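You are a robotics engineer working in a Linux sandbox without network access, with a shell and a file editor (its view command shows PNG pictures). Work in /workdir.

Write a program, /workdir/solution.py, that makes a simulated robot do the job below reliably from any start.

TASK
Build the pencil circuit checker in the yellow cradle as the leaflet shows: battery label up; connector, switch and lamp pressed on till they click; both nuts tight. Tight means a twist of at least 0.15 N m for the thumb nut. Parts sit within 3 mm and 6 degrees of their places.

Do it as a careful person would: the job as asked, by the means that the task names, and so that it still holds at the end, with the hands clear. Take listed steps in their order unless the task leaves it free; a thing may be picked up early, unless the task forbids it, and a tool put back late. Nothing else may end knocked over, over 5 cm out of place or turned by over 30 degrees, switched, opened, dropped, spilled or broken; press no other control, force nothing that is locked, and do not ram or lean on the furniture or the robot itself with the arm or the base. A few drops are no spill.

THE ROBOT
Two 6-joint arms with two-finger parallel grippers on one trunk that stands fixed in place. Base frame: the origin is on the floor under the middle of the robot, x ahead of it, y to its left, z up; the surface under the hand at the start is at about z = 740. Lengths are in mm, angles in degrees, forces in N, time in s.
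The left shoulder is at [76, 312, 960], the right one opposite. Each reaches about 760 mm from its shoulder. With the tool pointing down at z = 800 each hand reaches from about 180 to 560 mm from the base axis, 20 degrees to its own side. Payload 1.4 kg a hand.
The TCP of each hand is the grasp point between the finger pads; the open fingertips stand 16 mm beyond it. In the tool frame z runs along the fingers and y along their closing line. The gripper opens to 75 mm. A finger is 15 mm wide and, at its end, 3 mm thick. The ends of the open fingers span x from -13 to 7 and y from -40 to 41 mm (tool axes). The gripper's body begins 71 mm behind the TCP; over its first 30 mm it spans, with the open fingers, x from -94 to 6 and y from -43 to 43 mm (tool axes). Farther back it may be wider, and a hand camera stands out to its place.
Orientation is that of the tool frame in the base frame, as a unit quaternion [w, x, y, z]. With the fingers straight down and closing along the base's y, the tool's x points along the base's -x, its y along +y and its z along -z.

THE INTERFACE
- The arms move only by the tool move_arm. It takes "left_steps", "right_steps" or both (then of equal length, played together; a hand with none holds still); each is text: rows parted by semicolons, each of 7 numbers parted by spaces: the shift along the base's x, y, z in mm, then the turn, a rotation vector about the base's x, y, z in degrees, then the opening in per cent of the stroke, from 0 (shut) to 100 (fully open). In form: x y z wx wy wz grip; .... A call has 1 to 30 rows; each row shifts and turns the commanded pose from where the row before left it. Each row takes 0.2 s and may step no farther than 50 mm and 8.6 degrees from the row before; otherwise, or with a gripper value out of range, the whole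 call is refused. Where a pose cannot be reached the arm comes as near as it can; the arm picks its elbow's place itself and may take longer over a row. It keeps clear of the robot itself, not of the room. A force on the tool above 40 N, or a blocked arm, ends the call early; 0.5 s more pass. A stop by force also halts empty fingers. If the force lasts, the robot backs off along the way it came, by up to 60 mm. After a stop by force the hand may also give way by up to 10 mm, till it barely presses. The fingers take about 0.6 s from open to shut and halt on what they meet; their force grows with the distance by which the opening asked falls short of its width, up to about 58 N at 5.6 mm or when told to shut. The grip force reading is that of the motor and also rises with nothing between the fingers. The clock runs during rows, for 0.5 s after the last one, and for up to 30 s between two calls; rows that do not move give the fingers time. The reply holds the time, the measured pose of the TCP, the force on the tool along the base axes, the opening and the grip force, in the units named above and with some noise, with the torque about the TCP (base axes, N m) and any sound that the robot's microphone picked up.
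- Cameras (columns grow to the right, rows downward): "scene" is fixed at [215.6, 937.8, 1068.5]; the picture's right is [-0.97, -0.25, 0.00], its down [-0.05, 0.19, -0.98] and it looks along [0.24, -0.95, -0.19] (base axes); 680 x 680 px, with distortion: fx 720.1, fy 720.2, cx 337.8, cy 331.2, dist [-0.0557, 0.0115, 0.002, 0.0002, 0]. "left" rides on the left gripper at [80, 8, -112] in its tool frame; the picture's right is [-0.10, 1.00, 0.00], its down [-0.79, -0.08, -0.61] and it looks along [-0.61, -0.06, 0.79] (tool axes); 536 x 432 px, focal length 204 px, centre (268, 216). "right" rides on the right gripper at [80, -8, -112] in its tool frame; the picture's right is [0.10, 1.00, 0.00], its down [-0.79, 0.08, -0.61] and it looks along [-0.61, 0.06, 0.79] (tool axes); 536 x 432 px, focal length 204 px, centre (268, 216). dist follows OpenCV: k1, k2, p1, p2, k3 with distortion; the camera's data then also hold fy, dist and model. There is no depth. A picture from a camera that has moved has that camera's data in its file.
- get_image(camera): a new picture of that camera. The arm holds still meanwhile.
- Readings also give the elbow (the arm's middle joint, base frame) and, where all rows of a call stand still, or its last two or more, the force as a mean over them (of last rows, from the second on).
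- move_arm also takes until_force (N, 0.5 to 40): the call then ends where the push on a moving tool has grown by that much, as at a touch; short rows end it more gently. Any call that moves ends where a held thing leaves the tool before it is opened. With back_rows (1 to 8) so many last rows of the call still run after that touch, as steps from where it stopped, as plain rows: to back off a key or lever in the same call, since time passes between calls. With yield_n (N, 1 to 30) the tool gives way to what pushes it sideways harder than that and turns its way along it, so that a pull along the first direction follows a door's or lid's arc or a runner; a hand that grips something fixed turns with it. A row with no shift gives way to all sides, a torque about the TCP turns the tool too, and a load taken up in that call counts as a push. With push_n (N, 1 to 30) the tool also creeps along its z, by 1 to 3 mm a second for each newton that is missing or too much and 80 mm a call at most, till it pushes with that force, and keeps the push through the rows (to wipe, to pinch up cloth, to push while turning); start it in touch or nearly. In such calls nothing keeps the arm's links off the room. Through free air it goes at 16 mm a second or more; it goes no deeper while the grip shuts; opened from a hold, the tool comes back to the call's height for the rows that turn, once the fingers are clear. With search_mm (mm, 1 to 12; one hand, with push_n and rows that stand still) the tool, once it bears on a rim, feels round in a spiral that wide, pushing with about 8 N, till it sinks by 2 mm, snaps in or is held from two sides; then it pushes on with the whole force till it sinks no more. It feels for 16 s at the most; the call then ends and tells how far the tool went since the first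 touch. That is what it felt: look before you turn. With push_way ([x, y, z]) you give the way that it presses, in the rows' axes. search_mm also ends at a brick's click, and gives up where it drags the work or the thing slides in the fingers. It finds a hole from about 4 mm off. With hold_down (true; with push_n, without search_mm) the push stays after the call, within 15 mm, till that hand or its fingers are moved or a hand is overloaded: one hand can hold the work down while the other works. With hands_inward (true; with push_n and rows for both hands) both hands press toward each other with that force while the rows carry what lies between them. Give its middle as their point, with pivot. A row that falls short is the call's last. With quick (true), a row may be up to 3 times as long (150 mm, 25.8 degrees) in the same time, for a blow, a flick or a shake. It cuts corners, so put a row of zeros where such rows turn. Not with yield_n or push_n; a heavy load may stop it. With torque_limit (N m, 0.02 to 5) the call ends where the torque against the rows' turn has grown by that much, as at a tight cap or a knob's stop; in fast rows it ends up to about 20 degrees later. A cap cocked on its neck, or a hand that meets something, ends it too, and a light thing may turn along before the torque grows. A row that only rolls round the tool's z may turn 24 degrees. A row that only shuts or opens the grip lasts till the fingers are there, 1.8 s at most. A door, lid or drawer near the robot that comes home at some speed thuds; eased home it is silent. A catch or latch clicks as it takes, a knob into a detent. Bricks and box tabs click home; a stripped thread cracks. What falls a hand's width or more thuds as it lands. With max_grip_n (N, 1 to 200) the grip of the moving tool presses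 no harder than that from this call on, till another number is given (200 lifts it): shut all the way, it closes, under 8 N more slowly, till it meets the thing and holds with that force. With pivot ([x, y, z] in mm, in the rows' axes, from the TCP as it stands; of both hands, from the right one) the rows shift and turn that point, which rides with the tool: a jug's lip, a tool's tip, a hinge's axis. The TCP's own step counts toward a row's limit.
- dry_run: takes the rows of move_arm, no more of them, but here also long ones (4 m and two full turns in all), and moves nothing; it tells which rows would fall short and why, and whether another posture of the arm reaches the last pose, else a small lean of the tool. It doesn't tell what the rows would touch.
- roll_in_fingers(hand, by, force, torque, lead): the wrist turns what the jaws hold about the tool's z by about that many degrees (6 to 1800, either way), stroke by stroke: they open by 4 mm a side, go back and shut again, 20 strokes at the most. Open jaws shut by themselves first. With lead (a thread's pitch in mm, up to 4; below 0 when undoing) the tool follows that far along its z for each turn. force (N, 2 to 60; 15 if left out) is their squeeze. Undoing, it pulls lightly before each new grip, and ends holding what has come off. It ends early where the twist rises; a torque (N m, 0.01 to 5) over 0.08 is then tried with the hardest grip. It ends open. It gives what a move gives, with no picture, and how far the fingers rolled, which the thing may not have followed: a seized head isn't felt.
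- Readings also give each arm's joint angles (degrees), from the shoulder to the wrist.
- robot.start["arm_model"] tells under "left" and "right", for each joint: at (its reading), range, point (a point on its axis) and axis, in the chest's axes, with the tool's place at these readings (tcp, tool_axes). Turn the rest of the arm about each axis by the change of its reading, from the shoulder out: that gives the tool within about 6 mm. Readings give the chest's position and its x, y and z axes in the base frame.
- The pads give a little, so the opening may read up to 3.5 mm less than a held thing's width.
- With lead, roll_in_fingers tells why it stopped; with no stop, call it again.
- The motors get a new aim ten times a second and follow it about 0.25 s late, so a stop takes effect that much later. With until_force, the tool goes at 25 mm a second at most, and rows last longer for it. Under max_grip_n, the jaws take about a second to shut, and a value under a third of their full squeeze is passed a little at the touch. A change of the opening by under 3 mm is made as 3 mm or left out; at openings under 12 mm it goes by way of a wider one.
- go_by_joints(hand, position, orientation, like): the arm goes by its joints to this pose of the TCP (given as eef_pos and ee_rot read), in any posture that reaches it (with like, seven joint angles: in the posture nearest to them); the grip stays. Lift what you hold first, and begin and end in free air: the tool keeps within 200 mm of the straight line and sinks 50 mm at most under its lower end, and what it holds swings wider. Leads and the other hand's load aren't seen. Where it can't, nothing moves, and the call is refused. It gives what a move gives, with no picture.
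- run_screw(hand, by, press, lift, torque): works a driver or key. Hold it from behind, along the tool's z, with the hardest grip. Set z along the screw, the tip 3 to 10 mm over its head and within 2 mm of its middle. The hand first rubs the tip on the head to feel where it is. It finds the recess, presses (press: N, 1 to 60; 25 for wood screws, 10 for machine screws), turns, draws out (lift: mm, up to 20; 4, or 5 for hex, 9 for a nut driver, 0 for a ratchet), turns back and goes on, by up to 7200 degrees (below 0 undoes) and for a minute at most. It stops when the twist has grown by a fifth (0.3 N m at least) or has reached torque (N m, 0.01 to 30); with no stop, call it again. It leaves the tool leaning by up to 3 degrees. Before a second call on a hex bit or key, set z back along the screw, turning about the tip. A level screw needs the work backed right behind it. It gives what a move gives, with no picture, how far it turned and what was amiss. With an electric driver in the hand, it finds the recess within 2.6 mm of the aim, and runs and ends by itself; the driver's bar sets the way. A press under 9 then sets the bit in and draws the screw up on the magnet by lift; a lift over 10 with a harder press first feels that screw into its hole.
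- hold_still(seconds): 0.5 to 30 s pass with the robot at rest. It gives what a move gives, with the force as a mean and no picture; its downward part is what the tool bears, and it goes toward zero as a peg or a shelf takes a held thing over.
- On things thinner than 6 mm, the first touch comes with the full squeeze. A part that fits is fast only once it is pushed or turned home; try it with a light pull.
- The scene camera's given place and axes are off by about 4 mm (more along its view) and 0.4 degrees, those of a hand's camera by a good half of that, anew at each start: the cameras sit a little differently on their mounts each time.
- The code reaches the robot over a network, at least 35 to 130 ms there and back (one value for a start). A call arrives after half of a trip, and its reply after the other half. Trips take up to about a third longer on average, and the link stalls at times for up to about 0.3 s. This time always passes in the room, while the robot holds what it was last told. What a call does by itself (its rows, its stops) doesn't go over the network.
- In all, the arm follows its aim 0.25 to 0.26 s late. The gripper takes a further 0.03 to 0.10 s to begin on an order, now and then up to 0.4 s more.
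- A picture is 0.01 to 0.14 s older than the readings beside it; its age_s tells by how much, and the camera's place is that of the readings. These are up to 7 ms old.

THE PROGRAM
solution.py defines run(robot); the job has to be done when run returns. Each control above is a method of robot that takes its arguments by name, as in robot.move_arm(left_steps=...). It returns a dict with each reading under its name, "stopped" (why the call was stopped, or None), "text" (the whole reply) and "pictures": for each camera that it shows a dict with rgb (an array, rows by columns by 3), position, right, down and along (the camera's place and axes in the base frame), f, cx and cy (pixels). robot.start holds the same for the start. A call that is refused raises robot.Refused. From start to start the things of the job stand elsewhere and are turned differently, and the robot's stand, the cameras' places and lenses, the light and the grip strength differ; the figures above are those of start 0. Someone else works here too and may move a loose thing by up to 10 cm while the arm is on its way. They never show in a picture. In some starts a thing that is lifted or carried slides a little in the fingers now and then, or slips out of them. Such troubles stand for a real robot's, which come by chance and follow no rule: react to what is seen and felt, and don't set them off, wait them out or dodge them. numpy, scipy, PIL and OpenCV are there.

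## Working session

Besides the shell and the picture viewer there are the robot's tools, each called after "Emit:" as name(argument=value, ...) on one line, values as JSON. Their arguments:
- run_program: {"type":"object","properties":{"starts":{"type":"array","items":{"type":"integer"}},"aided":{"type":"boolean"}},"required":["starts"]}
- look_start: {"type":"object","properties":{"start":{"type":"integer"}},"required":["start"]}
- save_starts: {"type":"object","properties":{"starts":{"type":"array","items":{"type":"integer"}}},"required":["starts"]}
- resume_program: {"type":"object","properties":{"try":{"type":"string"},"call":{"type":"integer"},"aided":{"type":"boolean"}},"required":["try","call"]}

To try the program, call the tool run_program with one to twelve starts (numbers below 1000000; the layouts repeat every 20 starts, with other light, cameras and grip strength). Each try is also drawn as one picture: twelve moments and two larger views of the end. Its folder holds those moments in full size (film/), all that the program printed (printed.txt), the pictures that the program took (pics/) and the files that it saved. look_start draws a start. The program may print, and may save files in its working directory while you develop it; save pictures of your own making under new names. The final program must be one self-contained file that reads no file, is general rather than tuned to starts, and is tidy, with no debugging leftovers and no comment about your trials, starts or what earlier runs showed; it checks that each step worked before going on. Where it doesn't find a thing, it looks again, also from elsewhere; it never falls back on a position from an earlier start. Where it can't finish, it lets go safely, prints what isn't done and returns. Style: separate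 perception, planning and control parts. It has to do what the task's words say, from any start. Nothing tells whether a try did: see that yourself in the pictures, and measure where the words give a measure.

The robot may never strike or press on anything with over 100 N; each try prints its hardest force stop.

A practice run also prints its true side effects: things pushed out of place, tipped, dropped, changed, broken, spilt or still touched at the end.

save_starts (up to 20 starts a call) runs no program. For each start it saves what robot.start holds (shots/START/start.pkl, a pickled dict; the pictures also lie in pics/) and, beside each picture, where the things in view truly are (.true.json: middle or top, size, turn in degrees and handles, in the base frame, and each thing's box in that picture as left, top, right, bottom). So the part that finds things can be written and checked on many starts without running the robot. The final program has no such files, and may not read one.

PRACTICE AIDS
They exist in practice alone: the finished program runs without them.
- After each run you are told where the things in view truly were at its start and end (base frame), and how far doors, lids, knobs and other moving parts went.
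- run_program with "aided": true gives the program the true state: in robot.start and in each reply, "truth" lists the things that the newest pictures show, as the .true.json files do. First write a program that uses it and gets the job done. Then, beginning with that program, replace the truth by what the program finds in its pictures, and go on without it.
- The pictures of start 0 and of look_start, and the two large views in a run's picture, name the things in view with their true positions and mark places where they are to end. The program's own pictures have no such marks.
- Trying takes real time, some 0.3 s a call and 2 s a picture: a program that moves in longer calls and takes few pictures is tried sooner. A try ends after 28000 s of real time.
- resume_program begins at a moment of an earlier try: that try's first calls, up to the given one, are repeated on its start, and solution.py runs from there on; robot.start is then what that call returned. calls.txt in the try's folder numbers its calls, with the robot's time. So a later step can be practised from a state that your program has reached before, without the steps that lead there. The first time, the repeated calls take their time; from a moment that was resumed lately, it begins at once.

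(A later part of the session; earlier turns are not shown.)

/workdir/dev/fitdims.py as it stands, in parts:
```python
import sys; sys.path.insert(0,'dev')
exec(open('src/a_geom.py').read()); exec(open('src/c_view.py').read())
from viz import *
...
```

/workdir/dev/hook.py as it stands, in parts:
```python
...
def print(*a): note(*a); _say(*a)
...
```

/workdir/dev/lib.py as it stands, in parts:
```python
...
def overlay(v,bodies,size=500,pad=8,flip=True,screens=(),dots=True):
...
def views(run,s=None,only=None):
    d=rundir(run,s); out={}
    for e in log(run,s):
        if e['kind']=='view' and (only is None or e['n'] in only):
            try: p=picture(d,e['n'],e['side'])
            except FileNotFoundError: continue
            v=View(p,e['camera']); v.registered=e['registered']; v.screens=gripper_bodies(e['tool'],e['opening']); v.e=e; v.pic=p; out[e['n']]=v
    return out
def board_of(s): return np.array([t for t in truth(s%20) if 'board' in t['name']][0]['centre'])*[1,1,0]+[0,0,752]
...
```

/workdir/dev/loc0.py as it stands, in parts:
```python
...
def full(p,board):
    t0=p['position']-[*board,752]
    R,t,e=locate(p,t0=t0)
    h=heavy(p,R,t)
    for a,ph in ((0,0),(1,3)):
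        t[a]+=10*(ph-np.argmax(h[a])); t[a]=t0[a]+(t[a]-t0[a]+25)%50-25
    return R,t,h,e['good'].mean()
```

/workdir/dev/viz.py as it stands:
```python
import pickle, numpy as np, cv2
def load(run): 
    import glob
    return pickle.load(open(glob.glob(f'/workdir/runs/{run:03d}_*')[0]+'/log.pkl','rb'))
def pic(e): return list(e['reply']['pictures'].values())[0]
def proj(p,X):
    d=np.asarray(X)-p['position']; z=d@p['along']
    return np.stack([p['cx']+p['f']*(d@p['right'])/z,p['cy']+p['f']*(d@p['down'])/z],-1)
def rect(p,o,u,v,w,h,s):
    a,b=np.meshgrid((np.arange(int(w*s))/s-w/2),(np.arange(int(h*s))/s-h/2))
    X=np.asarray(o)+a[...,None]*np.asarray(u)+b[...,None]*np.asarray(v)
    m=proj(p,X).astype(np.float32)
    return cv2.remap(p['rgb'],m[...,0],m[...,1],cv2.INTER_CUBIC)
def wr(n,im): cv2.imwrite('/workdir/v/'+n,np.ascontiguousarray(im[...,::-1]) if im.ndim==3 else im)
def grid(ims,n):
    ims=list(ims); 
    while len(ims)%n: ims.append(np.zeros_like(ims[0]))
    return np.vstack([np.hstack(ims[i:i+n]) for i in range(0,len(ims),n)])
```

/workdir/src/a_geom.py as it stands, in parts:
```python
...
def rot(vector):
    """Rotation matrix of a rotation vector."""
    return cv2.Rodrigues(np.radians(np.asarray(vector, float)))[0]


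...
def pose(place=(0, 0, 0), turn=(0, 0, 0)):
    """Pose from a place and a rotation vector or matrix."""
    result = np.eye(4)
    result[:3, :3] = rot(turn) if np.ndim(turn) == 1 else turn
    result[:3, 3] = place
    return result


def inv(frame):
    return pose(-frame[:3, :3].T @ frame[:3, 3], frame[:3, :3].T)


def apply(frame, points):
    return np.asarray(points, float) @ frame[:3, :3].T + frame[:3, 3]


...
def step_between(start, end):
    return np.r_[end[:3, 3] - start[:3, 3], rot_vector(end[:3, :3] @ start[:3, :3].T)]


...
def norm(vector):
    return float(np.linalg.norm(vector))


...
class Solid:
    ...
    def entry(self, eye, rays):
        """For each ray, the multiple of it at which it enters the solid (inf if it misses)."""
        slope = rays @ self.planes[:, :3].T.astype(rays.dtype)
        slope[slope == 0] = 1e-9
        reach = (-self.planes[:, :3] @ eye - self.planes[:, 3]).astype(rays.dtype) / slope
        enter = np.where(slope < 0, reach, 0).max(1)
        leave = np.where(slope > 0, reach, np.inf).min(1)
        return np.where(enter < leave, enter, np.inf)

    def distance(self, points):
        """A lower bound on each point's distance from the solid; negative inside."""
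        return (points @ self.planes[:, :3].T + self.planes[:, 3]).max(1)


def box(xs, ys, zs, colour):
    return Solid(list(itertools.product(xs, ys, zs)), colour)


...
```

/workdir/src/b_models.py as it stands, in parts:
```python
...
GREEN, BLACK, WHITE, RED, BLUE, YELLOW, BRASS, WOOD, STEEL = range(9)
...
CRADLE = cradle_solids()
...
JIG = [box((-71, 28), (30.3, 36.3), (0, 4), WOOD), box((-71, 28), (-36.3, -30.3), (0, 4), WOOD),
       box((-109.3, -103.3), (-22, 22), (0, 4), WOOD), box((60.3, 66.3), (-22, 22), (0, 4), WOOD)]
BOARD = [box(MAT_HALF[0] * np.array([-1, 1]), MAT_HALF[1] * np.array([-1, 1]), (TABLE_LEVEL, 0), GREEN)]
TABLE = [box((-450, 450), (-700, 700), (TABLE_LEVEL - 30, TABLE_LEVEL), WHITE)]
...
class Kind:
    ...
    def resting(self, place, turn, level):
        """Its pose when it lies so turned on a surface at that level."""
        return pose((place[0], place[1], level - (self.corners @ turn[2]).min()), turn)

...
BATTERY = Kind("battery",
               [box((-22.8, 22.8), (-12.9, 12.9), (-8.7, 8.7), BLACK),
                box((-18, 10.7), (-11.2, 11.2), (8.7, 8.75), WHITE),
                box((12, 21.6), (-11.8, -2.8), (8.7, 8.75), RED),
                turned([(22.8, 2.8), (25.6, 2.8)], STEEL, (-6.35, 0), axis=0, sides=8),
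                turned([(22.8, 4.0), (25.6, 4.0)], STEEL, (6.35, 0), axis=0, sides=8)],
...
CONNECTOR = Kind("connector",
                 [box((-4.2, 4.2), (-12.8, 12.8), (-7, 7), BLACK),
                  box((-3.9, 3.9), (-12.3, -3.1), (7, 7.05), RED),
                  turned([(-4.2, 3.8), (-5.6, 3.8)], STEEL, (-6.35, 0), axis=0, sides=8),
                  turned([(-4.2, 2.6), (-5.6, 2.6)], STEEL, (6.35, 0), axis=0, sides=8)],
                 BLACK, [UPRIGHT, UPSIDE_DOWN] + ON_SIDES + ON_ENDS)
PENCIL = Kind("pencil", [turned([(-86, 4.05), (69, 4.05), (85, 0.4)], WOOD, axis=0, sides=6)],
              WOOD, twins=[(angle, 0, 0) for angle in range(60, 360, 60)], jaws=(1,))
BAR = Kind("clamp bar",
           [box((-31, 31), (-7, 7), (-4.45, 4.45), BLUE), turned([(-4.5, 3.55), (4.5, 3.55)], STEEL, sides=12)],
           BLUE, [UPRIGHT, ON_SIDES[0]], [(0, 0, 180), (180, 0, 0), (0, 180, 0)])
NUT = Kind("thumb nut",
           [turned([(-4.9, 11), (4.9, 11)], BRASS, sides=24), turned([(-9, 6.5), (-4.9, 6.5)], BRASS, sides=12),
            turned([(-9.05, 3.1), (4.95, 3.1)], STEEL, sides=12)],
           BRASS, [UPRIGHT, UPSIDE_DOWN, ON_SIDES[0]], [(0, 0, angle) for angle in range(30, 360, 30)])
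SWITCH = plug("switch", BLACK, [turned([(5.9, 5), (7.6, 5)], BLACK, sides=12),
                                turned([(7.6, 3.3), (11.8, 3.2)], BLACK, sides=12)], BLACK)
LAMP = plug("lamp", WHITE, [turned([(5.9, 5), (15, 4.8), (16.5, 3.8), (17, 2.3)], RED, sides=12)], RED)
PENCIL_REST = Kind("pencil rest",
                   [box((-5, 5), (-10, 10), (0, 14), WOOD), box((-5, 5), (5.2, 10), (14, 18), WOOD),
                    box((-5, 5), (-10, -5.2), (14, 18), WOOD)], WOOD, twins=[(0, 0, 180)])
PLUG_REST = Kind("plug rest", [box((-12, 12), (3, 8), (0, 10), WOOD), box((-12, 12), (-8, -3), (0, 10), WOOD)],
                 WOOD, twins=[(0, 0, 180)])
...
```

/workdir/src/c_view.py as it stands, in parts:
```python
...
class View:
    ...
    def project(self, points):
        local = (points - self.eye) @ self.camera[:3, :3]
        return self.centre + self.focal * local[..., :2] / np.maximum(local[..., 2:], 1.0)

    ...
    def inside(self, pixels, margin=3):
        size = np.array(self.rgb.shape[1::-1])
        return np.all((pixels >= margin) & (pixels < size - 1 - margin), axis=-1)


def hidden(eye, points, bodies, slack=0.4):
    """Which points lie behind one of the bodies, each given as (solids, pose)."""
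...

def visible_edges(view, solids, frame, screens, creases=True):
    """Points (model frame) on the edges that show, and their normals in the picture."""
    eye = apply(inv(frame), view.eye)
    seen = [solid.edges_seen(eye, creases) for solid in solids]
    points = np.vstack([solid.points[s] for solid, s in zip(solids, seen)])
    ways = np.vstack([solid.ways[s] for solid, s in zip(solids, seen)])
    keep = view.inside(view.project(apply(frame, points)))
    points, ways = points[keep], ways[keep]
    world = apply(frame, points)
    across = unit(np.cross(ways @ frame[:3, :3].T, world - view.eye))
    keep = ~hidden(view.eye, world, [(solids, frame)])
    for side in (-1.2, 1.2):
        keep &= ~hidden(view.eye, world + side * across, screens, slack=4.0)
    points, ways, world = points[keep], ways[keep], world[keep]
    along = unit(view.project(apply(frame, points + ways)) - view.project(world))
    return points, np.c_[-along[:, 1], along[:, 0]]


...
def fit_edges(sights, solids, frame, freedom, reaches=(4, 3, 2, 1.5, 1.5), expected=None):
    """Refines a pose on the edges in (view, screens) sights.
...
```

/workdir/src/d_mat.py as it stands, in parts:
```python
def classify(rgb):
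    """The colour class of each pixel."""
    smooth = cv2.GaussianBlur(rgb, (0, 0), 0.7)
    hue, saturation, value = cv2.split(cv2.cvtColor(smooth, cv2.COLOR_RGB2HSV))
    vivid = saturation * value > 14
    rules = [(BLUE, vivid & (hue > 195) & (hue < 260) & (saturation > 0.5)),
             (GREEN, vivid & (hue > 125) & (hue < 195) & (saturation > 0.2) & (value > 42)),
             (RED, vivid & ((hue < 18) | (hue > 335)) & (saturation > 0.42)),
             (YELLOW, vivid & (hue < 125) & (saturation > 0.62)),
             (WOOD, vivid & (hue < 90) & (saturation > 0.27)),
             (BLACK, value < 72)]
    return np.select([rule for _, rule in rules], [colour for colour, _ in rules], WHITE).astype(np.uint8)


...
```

View /workdir/v/a.png

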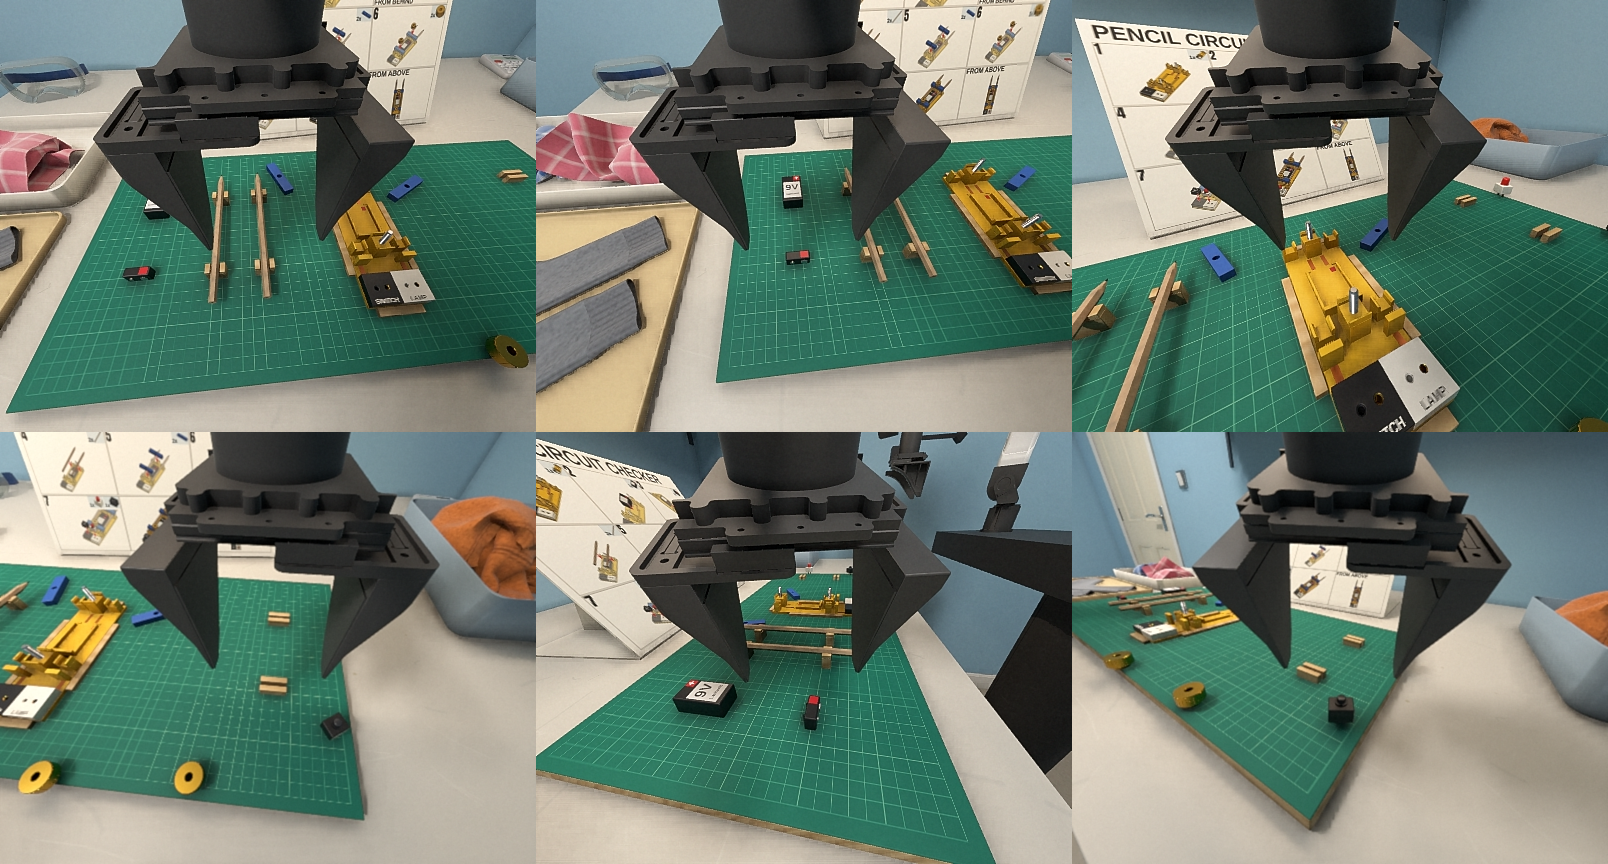

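View /workdir/v/leaf.png

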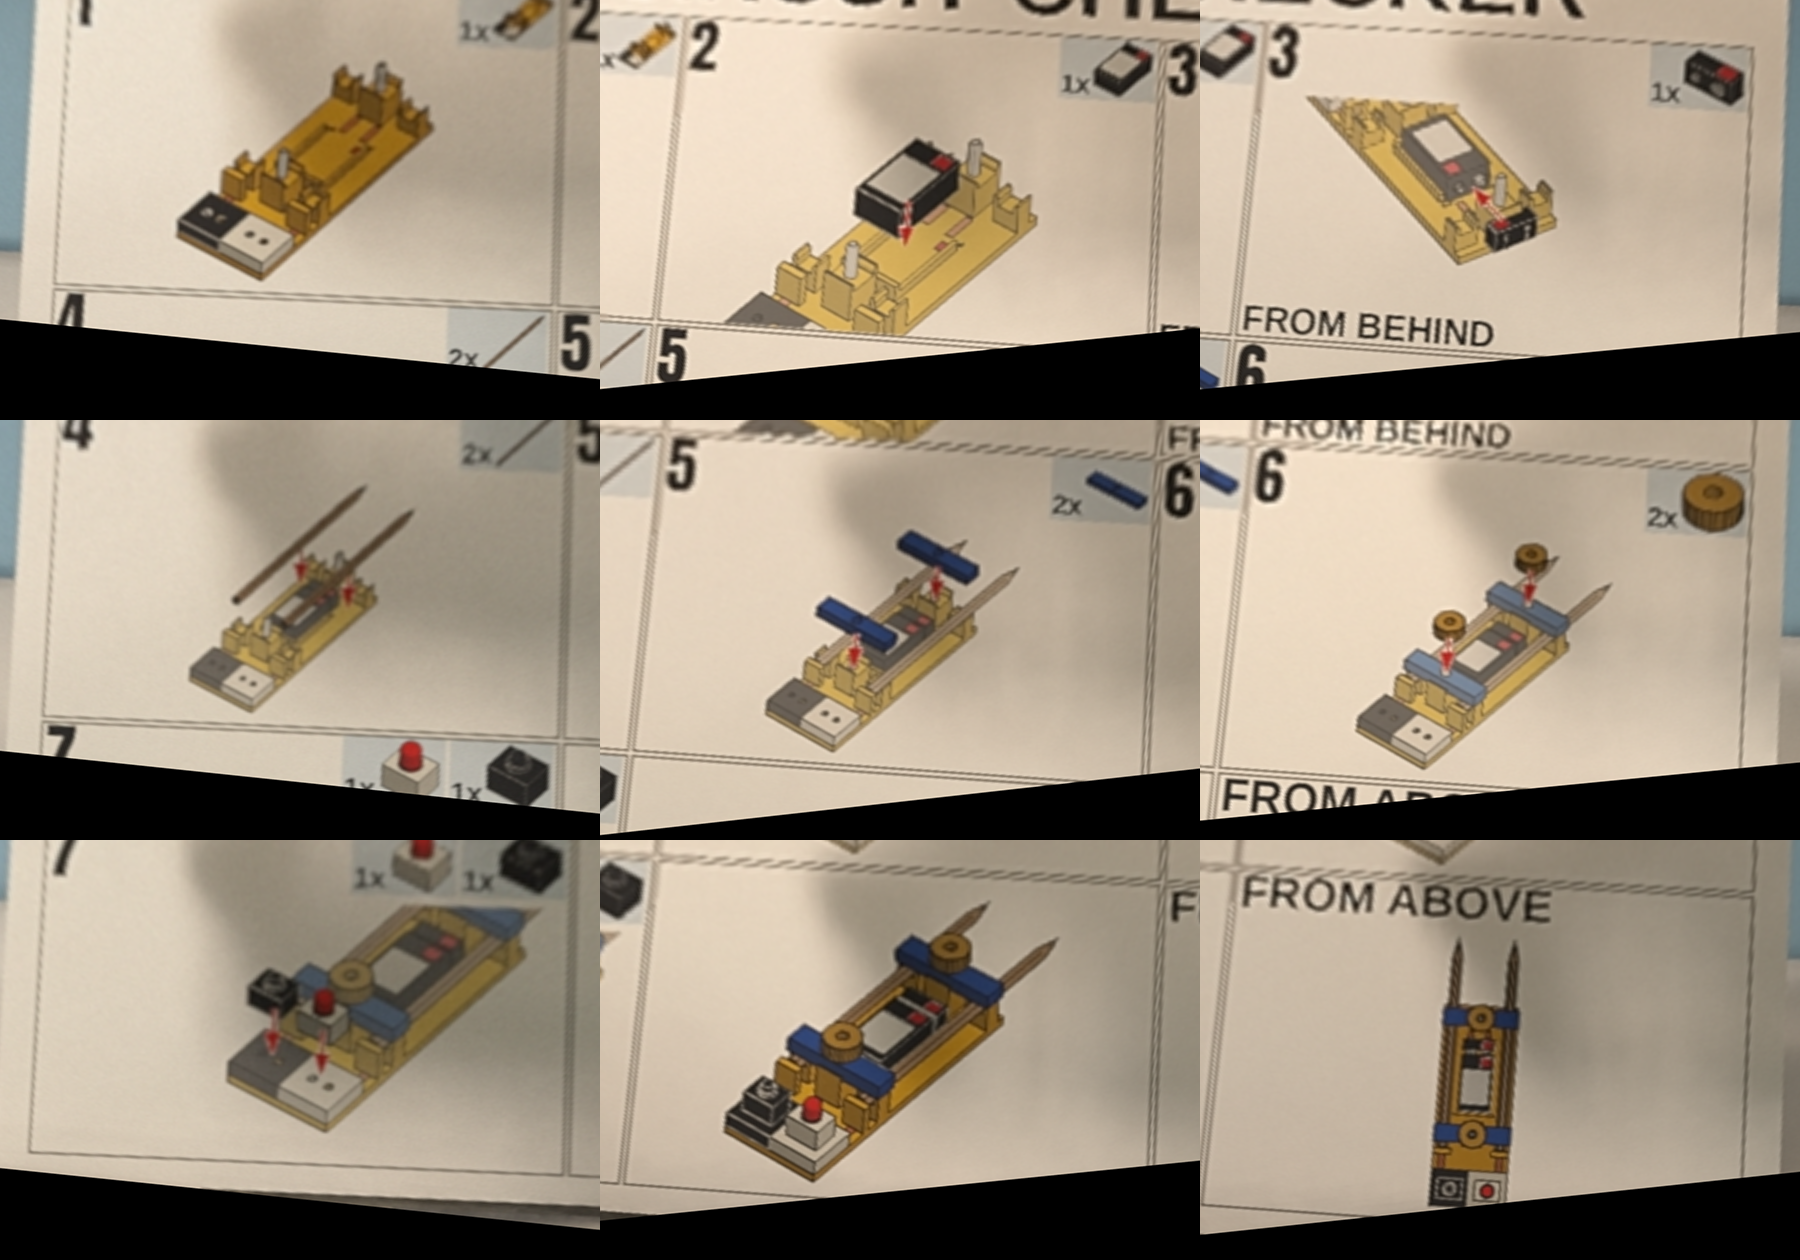

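```bash
cd /workdir && cat >> dev/lib.py <<'E'
KINDS={'kit battery':(BATTERY,90,-1.4),'battery connector':(CONNECTOR,90,.7),'probe pencil':(PENCIL,0,0),'clamp bar':(BAR,0,0),'thumb nut':(NUT,0,0),'plug-in switch':(SWITCH,0,0),'plug-in lamp':(LAMP,0,0)}
def true_things(tr,b):
    out=[]
    for t in tr:
        if t['name'] in KINDS:
            k,dy,dx=KINDS[t['name']]
            if abs(t['tilt']-(90 if k in (BATTERY,CONNECTOR,PENCIL) else 0))>10: continue
            R=rot((0,0,t['yaw']+dy)); c=t['centre']-b+R[:,0]*dx
            out.append((k,k.resting(c,R,t['foot_top_z'][0]-752)))
    return out
SETS=[(7,3),(8,20),(8,29),(8,33),(8,35),(8,48)]
E
cat > dev/t6.py <<'E'
exec(open('dev/lib.py').read())
FLAT=np.diag([3,3,0,0,0,10.])[:,[0,1,5]]
ims={};err={}
for run,s in SETS:
    vs=views(run,s); b=board_of(s); seen={}
    for n,v in vs.items():
        if n<5 or not v.registered: continue
        th=true_things(v.e['truth'],b)
        for k,f in th:
            if norm((v.e['tool']-f)[:2,3])<25:
                scr=v.screens+[(CRADLE,pose())]+[(kk.solids,ff) for kk,ff in th if ff is not f]
                t0=time.time(); g,sup=fit_edges([(v,scr)],k.solids,f,FLAT)
                err.setdefault(k.name,[]).append(np.r_[step_between(f,g)[[0,1,5]],sup,time.time()-t0])
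                if k.name not in seen: seen[k.name]=1; ims.setdefault(k.name,[]).append(overlay(v,[(k.solids,g)],230,screens=scr))
for k,e in err.items(): print(k,len(e),np.mean(e,0),np.std(e,0))
wr('a.png',np.vstack([grid(i,6) for k,i in ims.items() if k!='pencil']))
E
python3 dev/t6.py
```

```text
connector 18 [-0.65  0.18 -0.06  0.52  0.05] [0.13 0.18 0.54 0.06 0.  ]
battery 12 [ 0.45  0.04 -0.13  0.54  0.09] [0.13 0.11 0.25 0.08 0.  ]
pencil 24 [0.18 0.08 0.22 0.52 0.1 ] [0.33 0.18 0.33 0.22 0.01]
clamp bar 22 [ 0.19  0.03 -0.14  0.63  0.06] [0.18 0.11 0.42 0.06 0.  ]
lamp 10 [-0.24  0.1   0.26  0.65  0.05] [0.17 0.12 0.77 0.04 0.  ]
thumb nut 24 [ 0.18 -0.03  0.28  0.65  0.05] [0.07 0.06 1.6  0.15 0.  ]
switch 7 [0.11 0.28 0.27 0.54 0.05] [0.1  0.13 0.89 0.06 0.  ]
```

View /workdir/v/a.png

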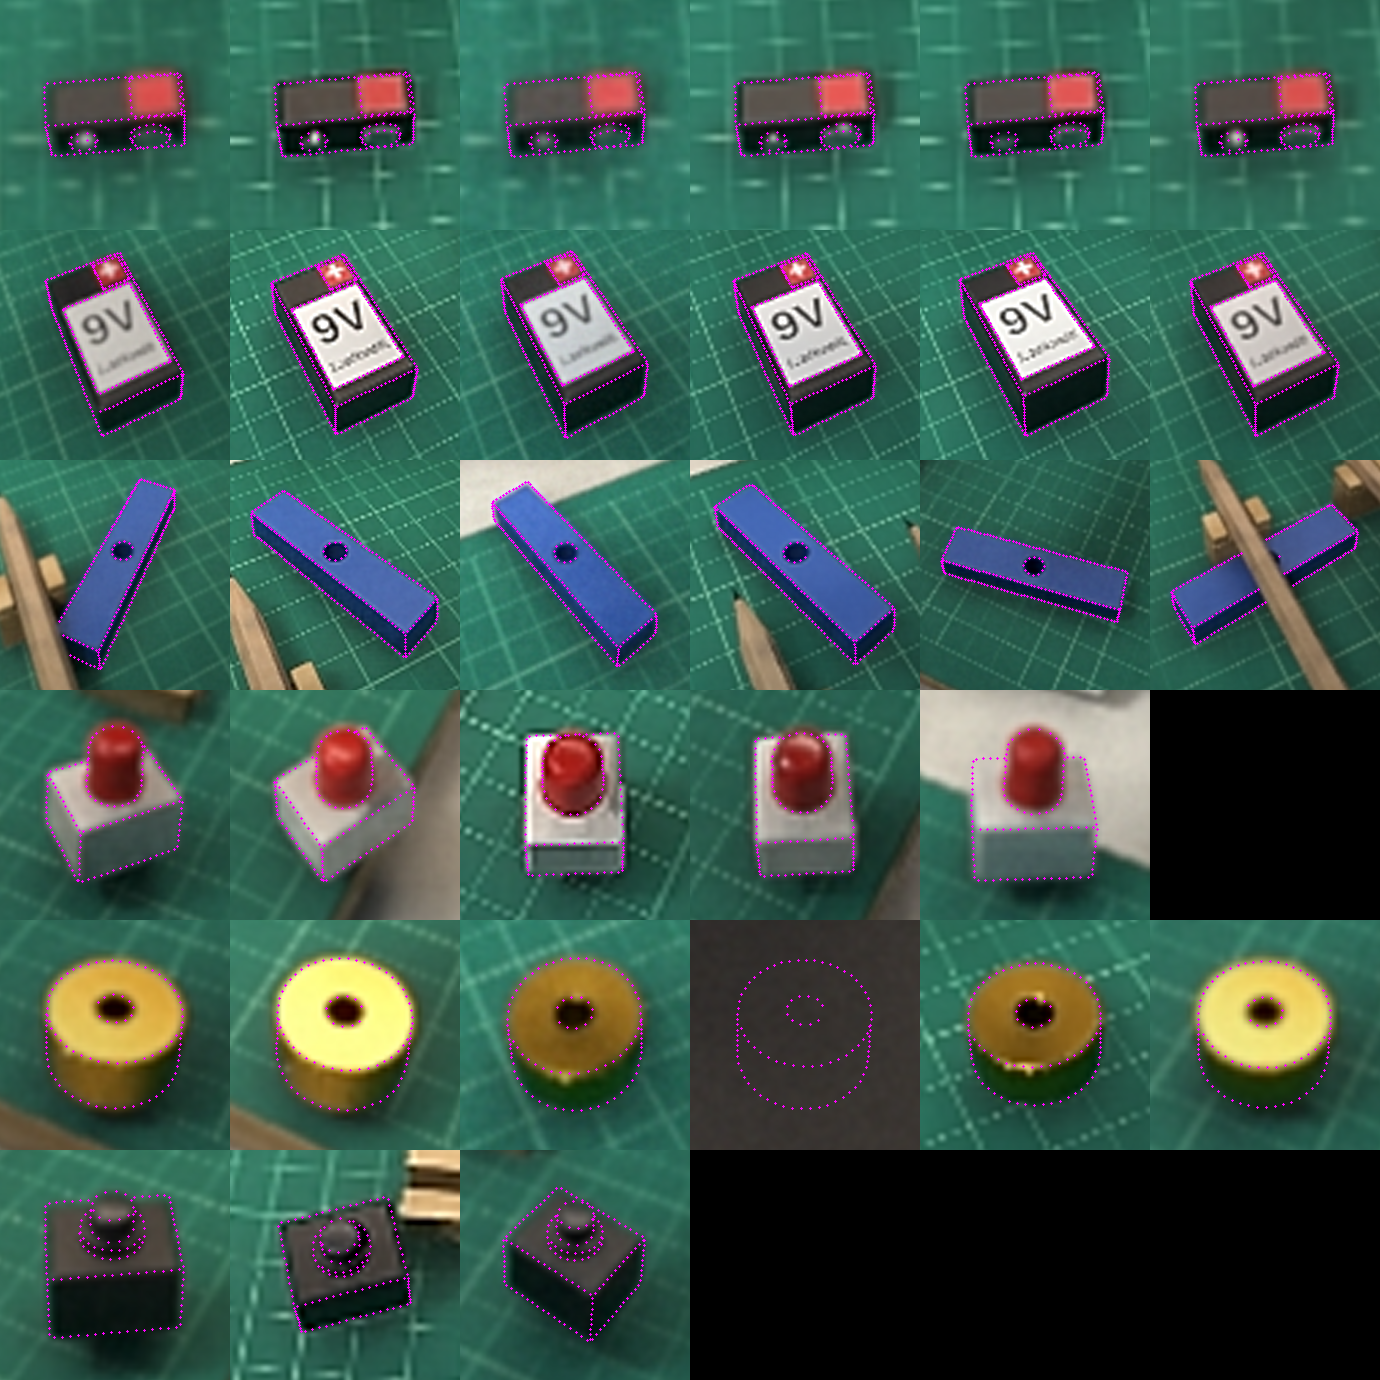

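```bash
cd /workdir && python3 - <<'E'
import re
s=open('src/c_view.py').read()
s=s.replace('''def visible_edges(''','''def paint(view, bodies, columns, rows):
    """The colours and depths that the bodies would show on a grid of pixels."""
    colours = np.full((len(rows), len(columns)), STEEL)
    depths = np.full(colours.shape, np.inf, np.float32)
    pixels = np.dstack(np.meshgrid(columns, rows)).reshape(-1, 2)
    rays = np.float32(view.rays(pixels)).reshape(*colours.shape, 3)
    for solids, frame in bodies:
        eye = apply(inv(frame), view.eye)
        for solid in solids:
            outline = view.project(apply(frame, solid.corners))
            window = tuple(slice(*np.searchsorted(grid, (span.min(), span.max())))
                           for grid, span in zip((rows, columns), outline.T[::-1]))
            if depths[window].size:
                entry = solid.entry(eye, rays[window].reshape(-1, 3) @ np.float32(frame[:3, :3]))
                entry = entry.reshape(depths[window].shape)
                colours[window][entry < depths[window]] = solid.colour
                depths[window] = np.minimum(depths[window], entry)
    return colours, depths


def visible_edges(''')
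open('src/c_view.py','w').write(s)
s=open('src/a_geom.py').read()
s=s.replace('''        slope = rays @ self.planes[:, :3].T.astype(rays.dtype)
        slope[slope == 0] = 1e-9
        reach = (-self.planes[:, :3] @ eye - self.planes[:, 3]).astype(rays.dtype) / slope
        enter = np.where(slope < 0, reach, 0).max(1)
        leave = np.where(slope > 0, reach, np.inf).min(1)''','''        slope = self.planes[:, :3].astype(rays.dtype) @ rays.T
        slope[slope == 0] = 1e-9
        reach = (-self.planes[:, :3] @ eye - self.planes[:, 3]).astype(rays.dtype)[:, None] / slope
        enter = np.where(slope < 0, reach, 0).max(0).clip(0)
        leave = np.where(slope > 0, reach, np.inf).min(0)''')
s=s.replace("return (points @ self.planes[:, :3].T + self.planes[:, 3]).max(1)","return (self.planes[:, :3] @ points.T + self.planes[:, 3:]).max(0)")
open('src/a_geom.py','w').write(s)
E
cat > dev/t7.py <<'E'
exec(open('dev/lib.py').read())
FLAT=np.diag([3,3,0,0,0,10.])[:,[0,1,5]]
data={}
for run,s in SETS:
    vs=views(run,s); b=board_of(s)
    plat=[([box((-300,176),(-425,425),(0,828),STEEL)],pose(-b))]
    for n,v in vs.items():
        if n<5 or not v.registered: continue
        th=true_things(v.e['truth'],b)
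        for k,f in th:
            if norm(v.eye-f[:3,3])<300 and v.inside(v.project(f[:3,3]),20):
                scr=v.screens+plat+[(CRADLE+JIG,pose())]+[(kk.solids,ff) for kk,ff in th if ff is not f]
                g,sup=fit_edges([(v,scr)],k.solids,f,FLAT,(2,1.5))
                o=v.project(apply(g,k.corners)); xs=np.arange(max(0,int(o[:,0].min())-8),min(536,int(o[:,0].max())+8)); ys=np.arange(max(0,int(o[:,1].min())-8),min(432,int(o[:,1].max())+8))
                c,d=paint(v,[(k.solids,g)],xs,ys); _,ds=paint(v,scr,xs,ys); cb,db=paint(v,[(BOARD+TABLE,pose())],xs,ys)
                rgb=cv2.GaussianBlur(v.rgb,(0,0),.7)[np.ix_(ys,xs)]
                ok=~(cv2.dilate(np.uint8(np.isfinite(ds)),np.ones((9,9)))>0)
                for col in range(9):
                    m=ok&np.isfinite(d)&(c==col)
                    if m.any(): data.setdefault((k.name,col),[]).append((s,v.e['side'],rgb[m]))
                    m=ok&~np.isfinite(d)&(cb==col)
                    if m.any() and k is not PENCIL: data.setdefault(('bg',col),[]).append((s,v.e['side'],rgb[m]))
pickle.dump(data,open('dev/colours.pkl','wb'))
for key,l in sorted(data.items()):
    x=np.vstack([a[2] for a in l]); hsv=cv2.cvtColor(x[None],cv2.COLOR_RGB2HSV)[0]
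    print(key,len(x),*[np.percentile(hsv[:,i],[5,25,50,75,95]).round(2 if i==1 else 0) for i in range(3)])
E
time python3 dev/t7.py
```

```text
('battery', 1) 62176 [ 22.  87. 161. 166. 176.] [0.03 0.12 0.45 0.66 0.81] [ 17.  25.  45.  70. 113.]
('battery', 2) 41390 [ 26.  31.  37.  53. 196.] [0.01 0.03 0.05 0.06 0.1 ] [112. 183. 211. 227. 249.]
('battery', 3) 4042 [  0.   2.   3.   9. 359.] [0.19 0.35 0.48 0.57 0.65] [ 89. 133. 173. 209. 241.]
('battery', 8) 26 [128. 149. 154. 159. 171.] [0.03 0.06 0.08 0.22 0.4 ] [ 81. 108. 139. 183. 192.]
('bg', 0) 685211 [151. 158. 161. 162. 166.] [0.43 0.52 0.56 0.59 0.65] [ 60.  83.  97. 112. 131.]
('bg', 2) 34340 [31. 34. 36. 41. 60.] [0.07 0.1  0.14 0.18 0.21] [ 75. 135. 164. 183. 215.]
('clamp bar', 4) 103824 [194. 213. 220. 222. 223.] [0.49 0.55 0.59 0.69 0.86] [ 40.  75. 132. 150. 176.]
('clamp bar', 8) 3073 [219. 221. 222. 225. 231.] [0.6  0.69 0.79 0.87 0.97] [ 15.  40.  64.  86. 119.]
('connector', 1) 19887 [  5.  32. 150. 163. 178.] [0.03 0.08 0.24 0.53 0.76] [20. 35. 57. 73. 99.]
('connector', 3) 5078 [  0.   1.   6. 359. 360.] [0.35 0.54 0.62 0.68 0.74] [ 78. 146. 187. 203. 218.]
('connector', 8) 2776 [ 74. 154. 162. 165. 170.] [0.07 0.2  0.36 0.52 0.66] [26. 40. 60. 75. 99.]
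('lamp', 2) 14284 [ 14.  31.  59. 112. 167.] [0.06 0.08 0.11 0.17 0.3 ] [ 67. 104. 136. 170. 211.]
('lamp', 3) 6033 [ 2.  3.  4.  6. 26.] [0.12 0.58 0.72 0.8  0.85] [ 47. 103. 137. 169. 216.]
('lamp', 6) 73 [116. 138. 147. 155. 162.] [0.12 0.23 0.42 0.59 0.67] [31. 35. 45. 60. 87.]
('pencil', 7) 264348 [ 31.  33.  35.  43. 154.] [0.22 0.3  0.34 0.37 0.48] [ 70. 105. 134. 161. 197.]
('switch', 1) 18639 [ 25.  39. 147. 164. 204.] [0.03 0.09 0.17 0.43 0.75] [16. 25. 40. 60. 86.]
('switch', 6) 119 [119. 137. 146. 153. 161.] [0.39 0.64 0.71 0.79 0.89] [15. 20. 24. 29. 42.]
('thumb nut', 6) 65415 [ 39.  41.  48.  66. 129.] [0.4  0.61 0.71 0.77 0.87] [ 40.  66. 114. 178. 248.]
('thumb nut', 8) 3709 [16. 31. 37. 41. 52.] [0.64 0.79 0.87 0.95 0.99] [  9.  24.  47.  78. 122.]
real	0m14.272s
user	0m19.482s
sys	0m0.268s
```

```bash
cd /workdir && python3 - <<'E'
s=open('src/c_view.py').read()
a=s.index('    rules = [(BLUE'); b=s.index('    return np.select')
s=s[:a]+'''    glint = (hue > 44) & (hue < 70) & (saturation > 0.3) & (value > 170)
    rules = [(BLUE, vivid & (hue > 195) & (hue < 260) & (saturation > 0.33)),
             (GREEN, vivid & (hue > 130) & (hue < 195) & (saturation > 0.25) & (value > 45)),
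             (RED, vivid & ((hue < 16) | (hue > 335)) & (saturation > 0.36)),
             (YELLOW, vivid & (hue < 130) & (saturation > 0.58) | glint),
             (WOOD, vivid & (hue < 100) & (saturation > 0.25)),
             (BLACK, value < 70),
             (STEEL, value < 118)]
'''+s[b:]
open('src/c_view.py','w').write(s)
E
python3 - <<'E'
exec(open('/workdir/dev/lib.py').read())
data=pickle.load(open('/workdir/dev/colours.pkl','rb'))
cv2.GaussianBlur=lambda a,*k:a
print('G K W R B Y - Wd S')
for key,l in sorted(data.items()):
    x=np.vstack([a[2] for a in l]); c=classify(x[None])[0]
    print(key,(100*np.bincount(c,minlength=9)/len(c)).round(1))
E
```

```text
G K W R B Y - Wd S
('battery', 1) [16.7 64.4 17.2  0.6  0.   0.   0.   1.   0. ]
('battery', 2) [ 0.   0.7 99.3  0.   0.   0.   0.   0.   0. ]
('battery', 3) [ 0.   0.3 14.9 63.5  0.   0.   0.  21.3  0. ]
('battery', 8) [30.8  0.  69.2  0.   0.   0.   0.   0.   0. ]
('bg', 0) [95.8  1.5  1.   0.   0.3  0.   0.   1.3  0. ]
('bg', 2) [ 0.   4.6 94.5  0.2  0.   0.   0.   0.6  0. ]
('clamp bar', 4) [ 4.   1.4  5.7  0.  88.9  0.   0.   0.   0. ]
('clamp bar', 8) [ 0.   5.3  0.   0.  94.7  0.   0.   0.   0. ]
('connector', 1) [14.7 62.4 15.6  4.   0.   0.   0.   3.4  0. ]
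('connector', 3) [ 0.4  1.6  0.9 91.1  0.   0.   0.   6.1  0. ]
('connector', 8) [46.2 42.2 10.9  0.3  0.   0.   0.   0.4  0. ]
('lamp', 2) [ 9.5  3.8 81.8  1.   0.   0.   0.   4.   0. ]
('lamp', 3) [ 0.   8.1  0.3 87.6  0.   0.   0.   4.1  0. ]
('lamp', 6) [23.3 60.3 16.4  0.   0.   0.   0.   0.   0. ]
('pencil', 7) [ 8.1  2.1 13.   0.   0.   0.   0.  76.8  0. ]
('switch', 1) [ 9.  80.1 10.7  0.   0.   0.   0.   0.2  0. ]
('switch', 6) [ 5. 95.  0.  0.  0.  0.  0.  0.  0.]
('thumb nut', 6) [ 4.5  3.5  1.9  0.   0.  68.5  0.  21.6  0. ]
('thumb nut', 8) [ 0.  14.   0.   4.7  0.  77.7  0.   3.7  0. ]Traceback (most recent call last):
  File "<stdin>", line 2, in <module>
ValueError: substring not found
```

```bash
cd /workdir && python3 - <<'E'
s=open('src/d_mat.py').read()
a=s.index('    rules = [(BLUE'); b=s.index('    return np.select')
s=s[:a]+'''    glint = (hue > 44) & (hue < 70) & (saturation > 0.3) & (value > 170)
    rules = [(BLUE, vivid & (hue > 195) & (hue < 260) & (saturation > 0.33)),
             (GREEN, vivid & (hue > 130) & (hue < 195) & (saturation > 0.22) & (value > 45)),
             (RED, vivid & ((hue < 16) | (hue > 335)) & (saturation > 0.36)),
             (YELLOW, vivid & (hue < 130) & (saturation > 0.58) | glint),
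             (WOOD, vivid & (hue < 100) & (saturation > 0.25)),
             (BLACK, value < 70),
             (STEEL, value < 118)]
'''+s[b:]
open('src/d_mat.py','w').write(s)
E
python3 - <<'E'
exec(open('/workdir/dev/lib.py').read())
data=pickle.load(open('/workdir/dev/colours.pkl','rb'))
cv2.GaussianBlur=lambda a,*k:a
print('G K W R B Y - Wd S')
for key,l in sorted(data.items()):
    x=np.vstack([a[2] for a in l]); c=classify(x[None])[0]
    print(key,(100*np.bincount(c,minlength=9)/len(c)).round(1))
E
```

```text
G K W R B Y - Wd S
('battery', 1) [15.1 64.9  3.5  1.   0.   0.   0.   0.9 14.6]
('battery', 2) [ 0.   0.6 94.1  0.   0.   0.   0.   0.   5.3]
('battery', 3) [ 0.   0.2 10.7 73.7  0.   0.   0.  14.3  1.1]
('battery', 8) [26.9  0.  61.5  0.   0.   0.   0.   0.  11.5]
('bg', 0) [95.4  1.7  0.3  0.   0.3  0.   0.   1.5  0.7]
('bg', 2) [ 0.   4.4 83.3  0.3  0.   0.   0.   0.7 11.2]
('clamp bar', 4) [ 3.7  1.6  0.4  0.  94.2  0.   0.   0.   0.1]
('clamp bar', 8) [ 0.   5.3  0.   0.  94.7  0.   0.   0.   0. ]
('connector', 1) [13.3 61.7  0.1  5.5  0.   0.   0.   2.4 17. ]
('connector', 3) [ 0.3  1.3  0.  94.3  0.   0.   0.   3.3  0.7]
('connector', 8) [43.2 43.5  2.3  0.4  0.   0.   0.   0.5 10.1]
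('lamp', 2) [ 8.   3.7 59.5  2.   0.   0.   0.   3.7 23.1]
('lamp', 3) [ 0.   8.1  0.2 90.   0.   0.   0.   1.8  0. ]
('lamp', 6) [20.5 63.   0.   0.   0.   0.   0.   0.  16.4]
('pencil', 7) [ 7.7  1.6  4.4  0.   0.   0.1  0.  81.   5.2]
('switch', 1) [ 8.2 79.2  1.   0.   0.   0.   0.   0.2 11.3]
('switch', 6) [ 1.7 96.6  0.   0.   0.   1.7  0.   0.   0. ]
('thumb nut', 6) [ 2.9  2.9  1.1  0.   0.  83.5  0.   9.4  0.3]
('thumb nut', 8) [ 0.  14.   0.   3.3  0.  80.6  0.   2.1  0. ]
```

```bash
cd /workdir && python3 - <<'E'
exec(open('dev/lib.py').read())
ims=[]
FLAT=np.diag([3,3,0,0,0,10.])[:,[0,1,5]]
for run,s in SETS:
    vs=[v for v in views(run,s).values() if v.registered]
    for k,c,yaw in ((PLUG_REST,(-45,-250,0),90),(PLUG_REST,(55,-250,0),90),(PENCIL_REST,(-52,125,0),0),(PENCIL_REST,(48,175,0),0)):
        c=np.array(c,float)
        ok=[v for v in vs if v.inside(v.project(c),30) and not hidden(v.eye,c+np.array([[0,15,0],[0,-15,0],[15,0,0]]),v.screens).any()]
        v=min(ok,key=lambda v:norm(v.eye-c))
        ims.append(overlay(v,[(k.solids,pose(c,(0,0,yaw)))],250,pad=14))
wr('a.png',np.hstack([np.vstack(ims[i:i+4]) for i in range(0,24,4)]))
E
```

```text
(no output)
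```

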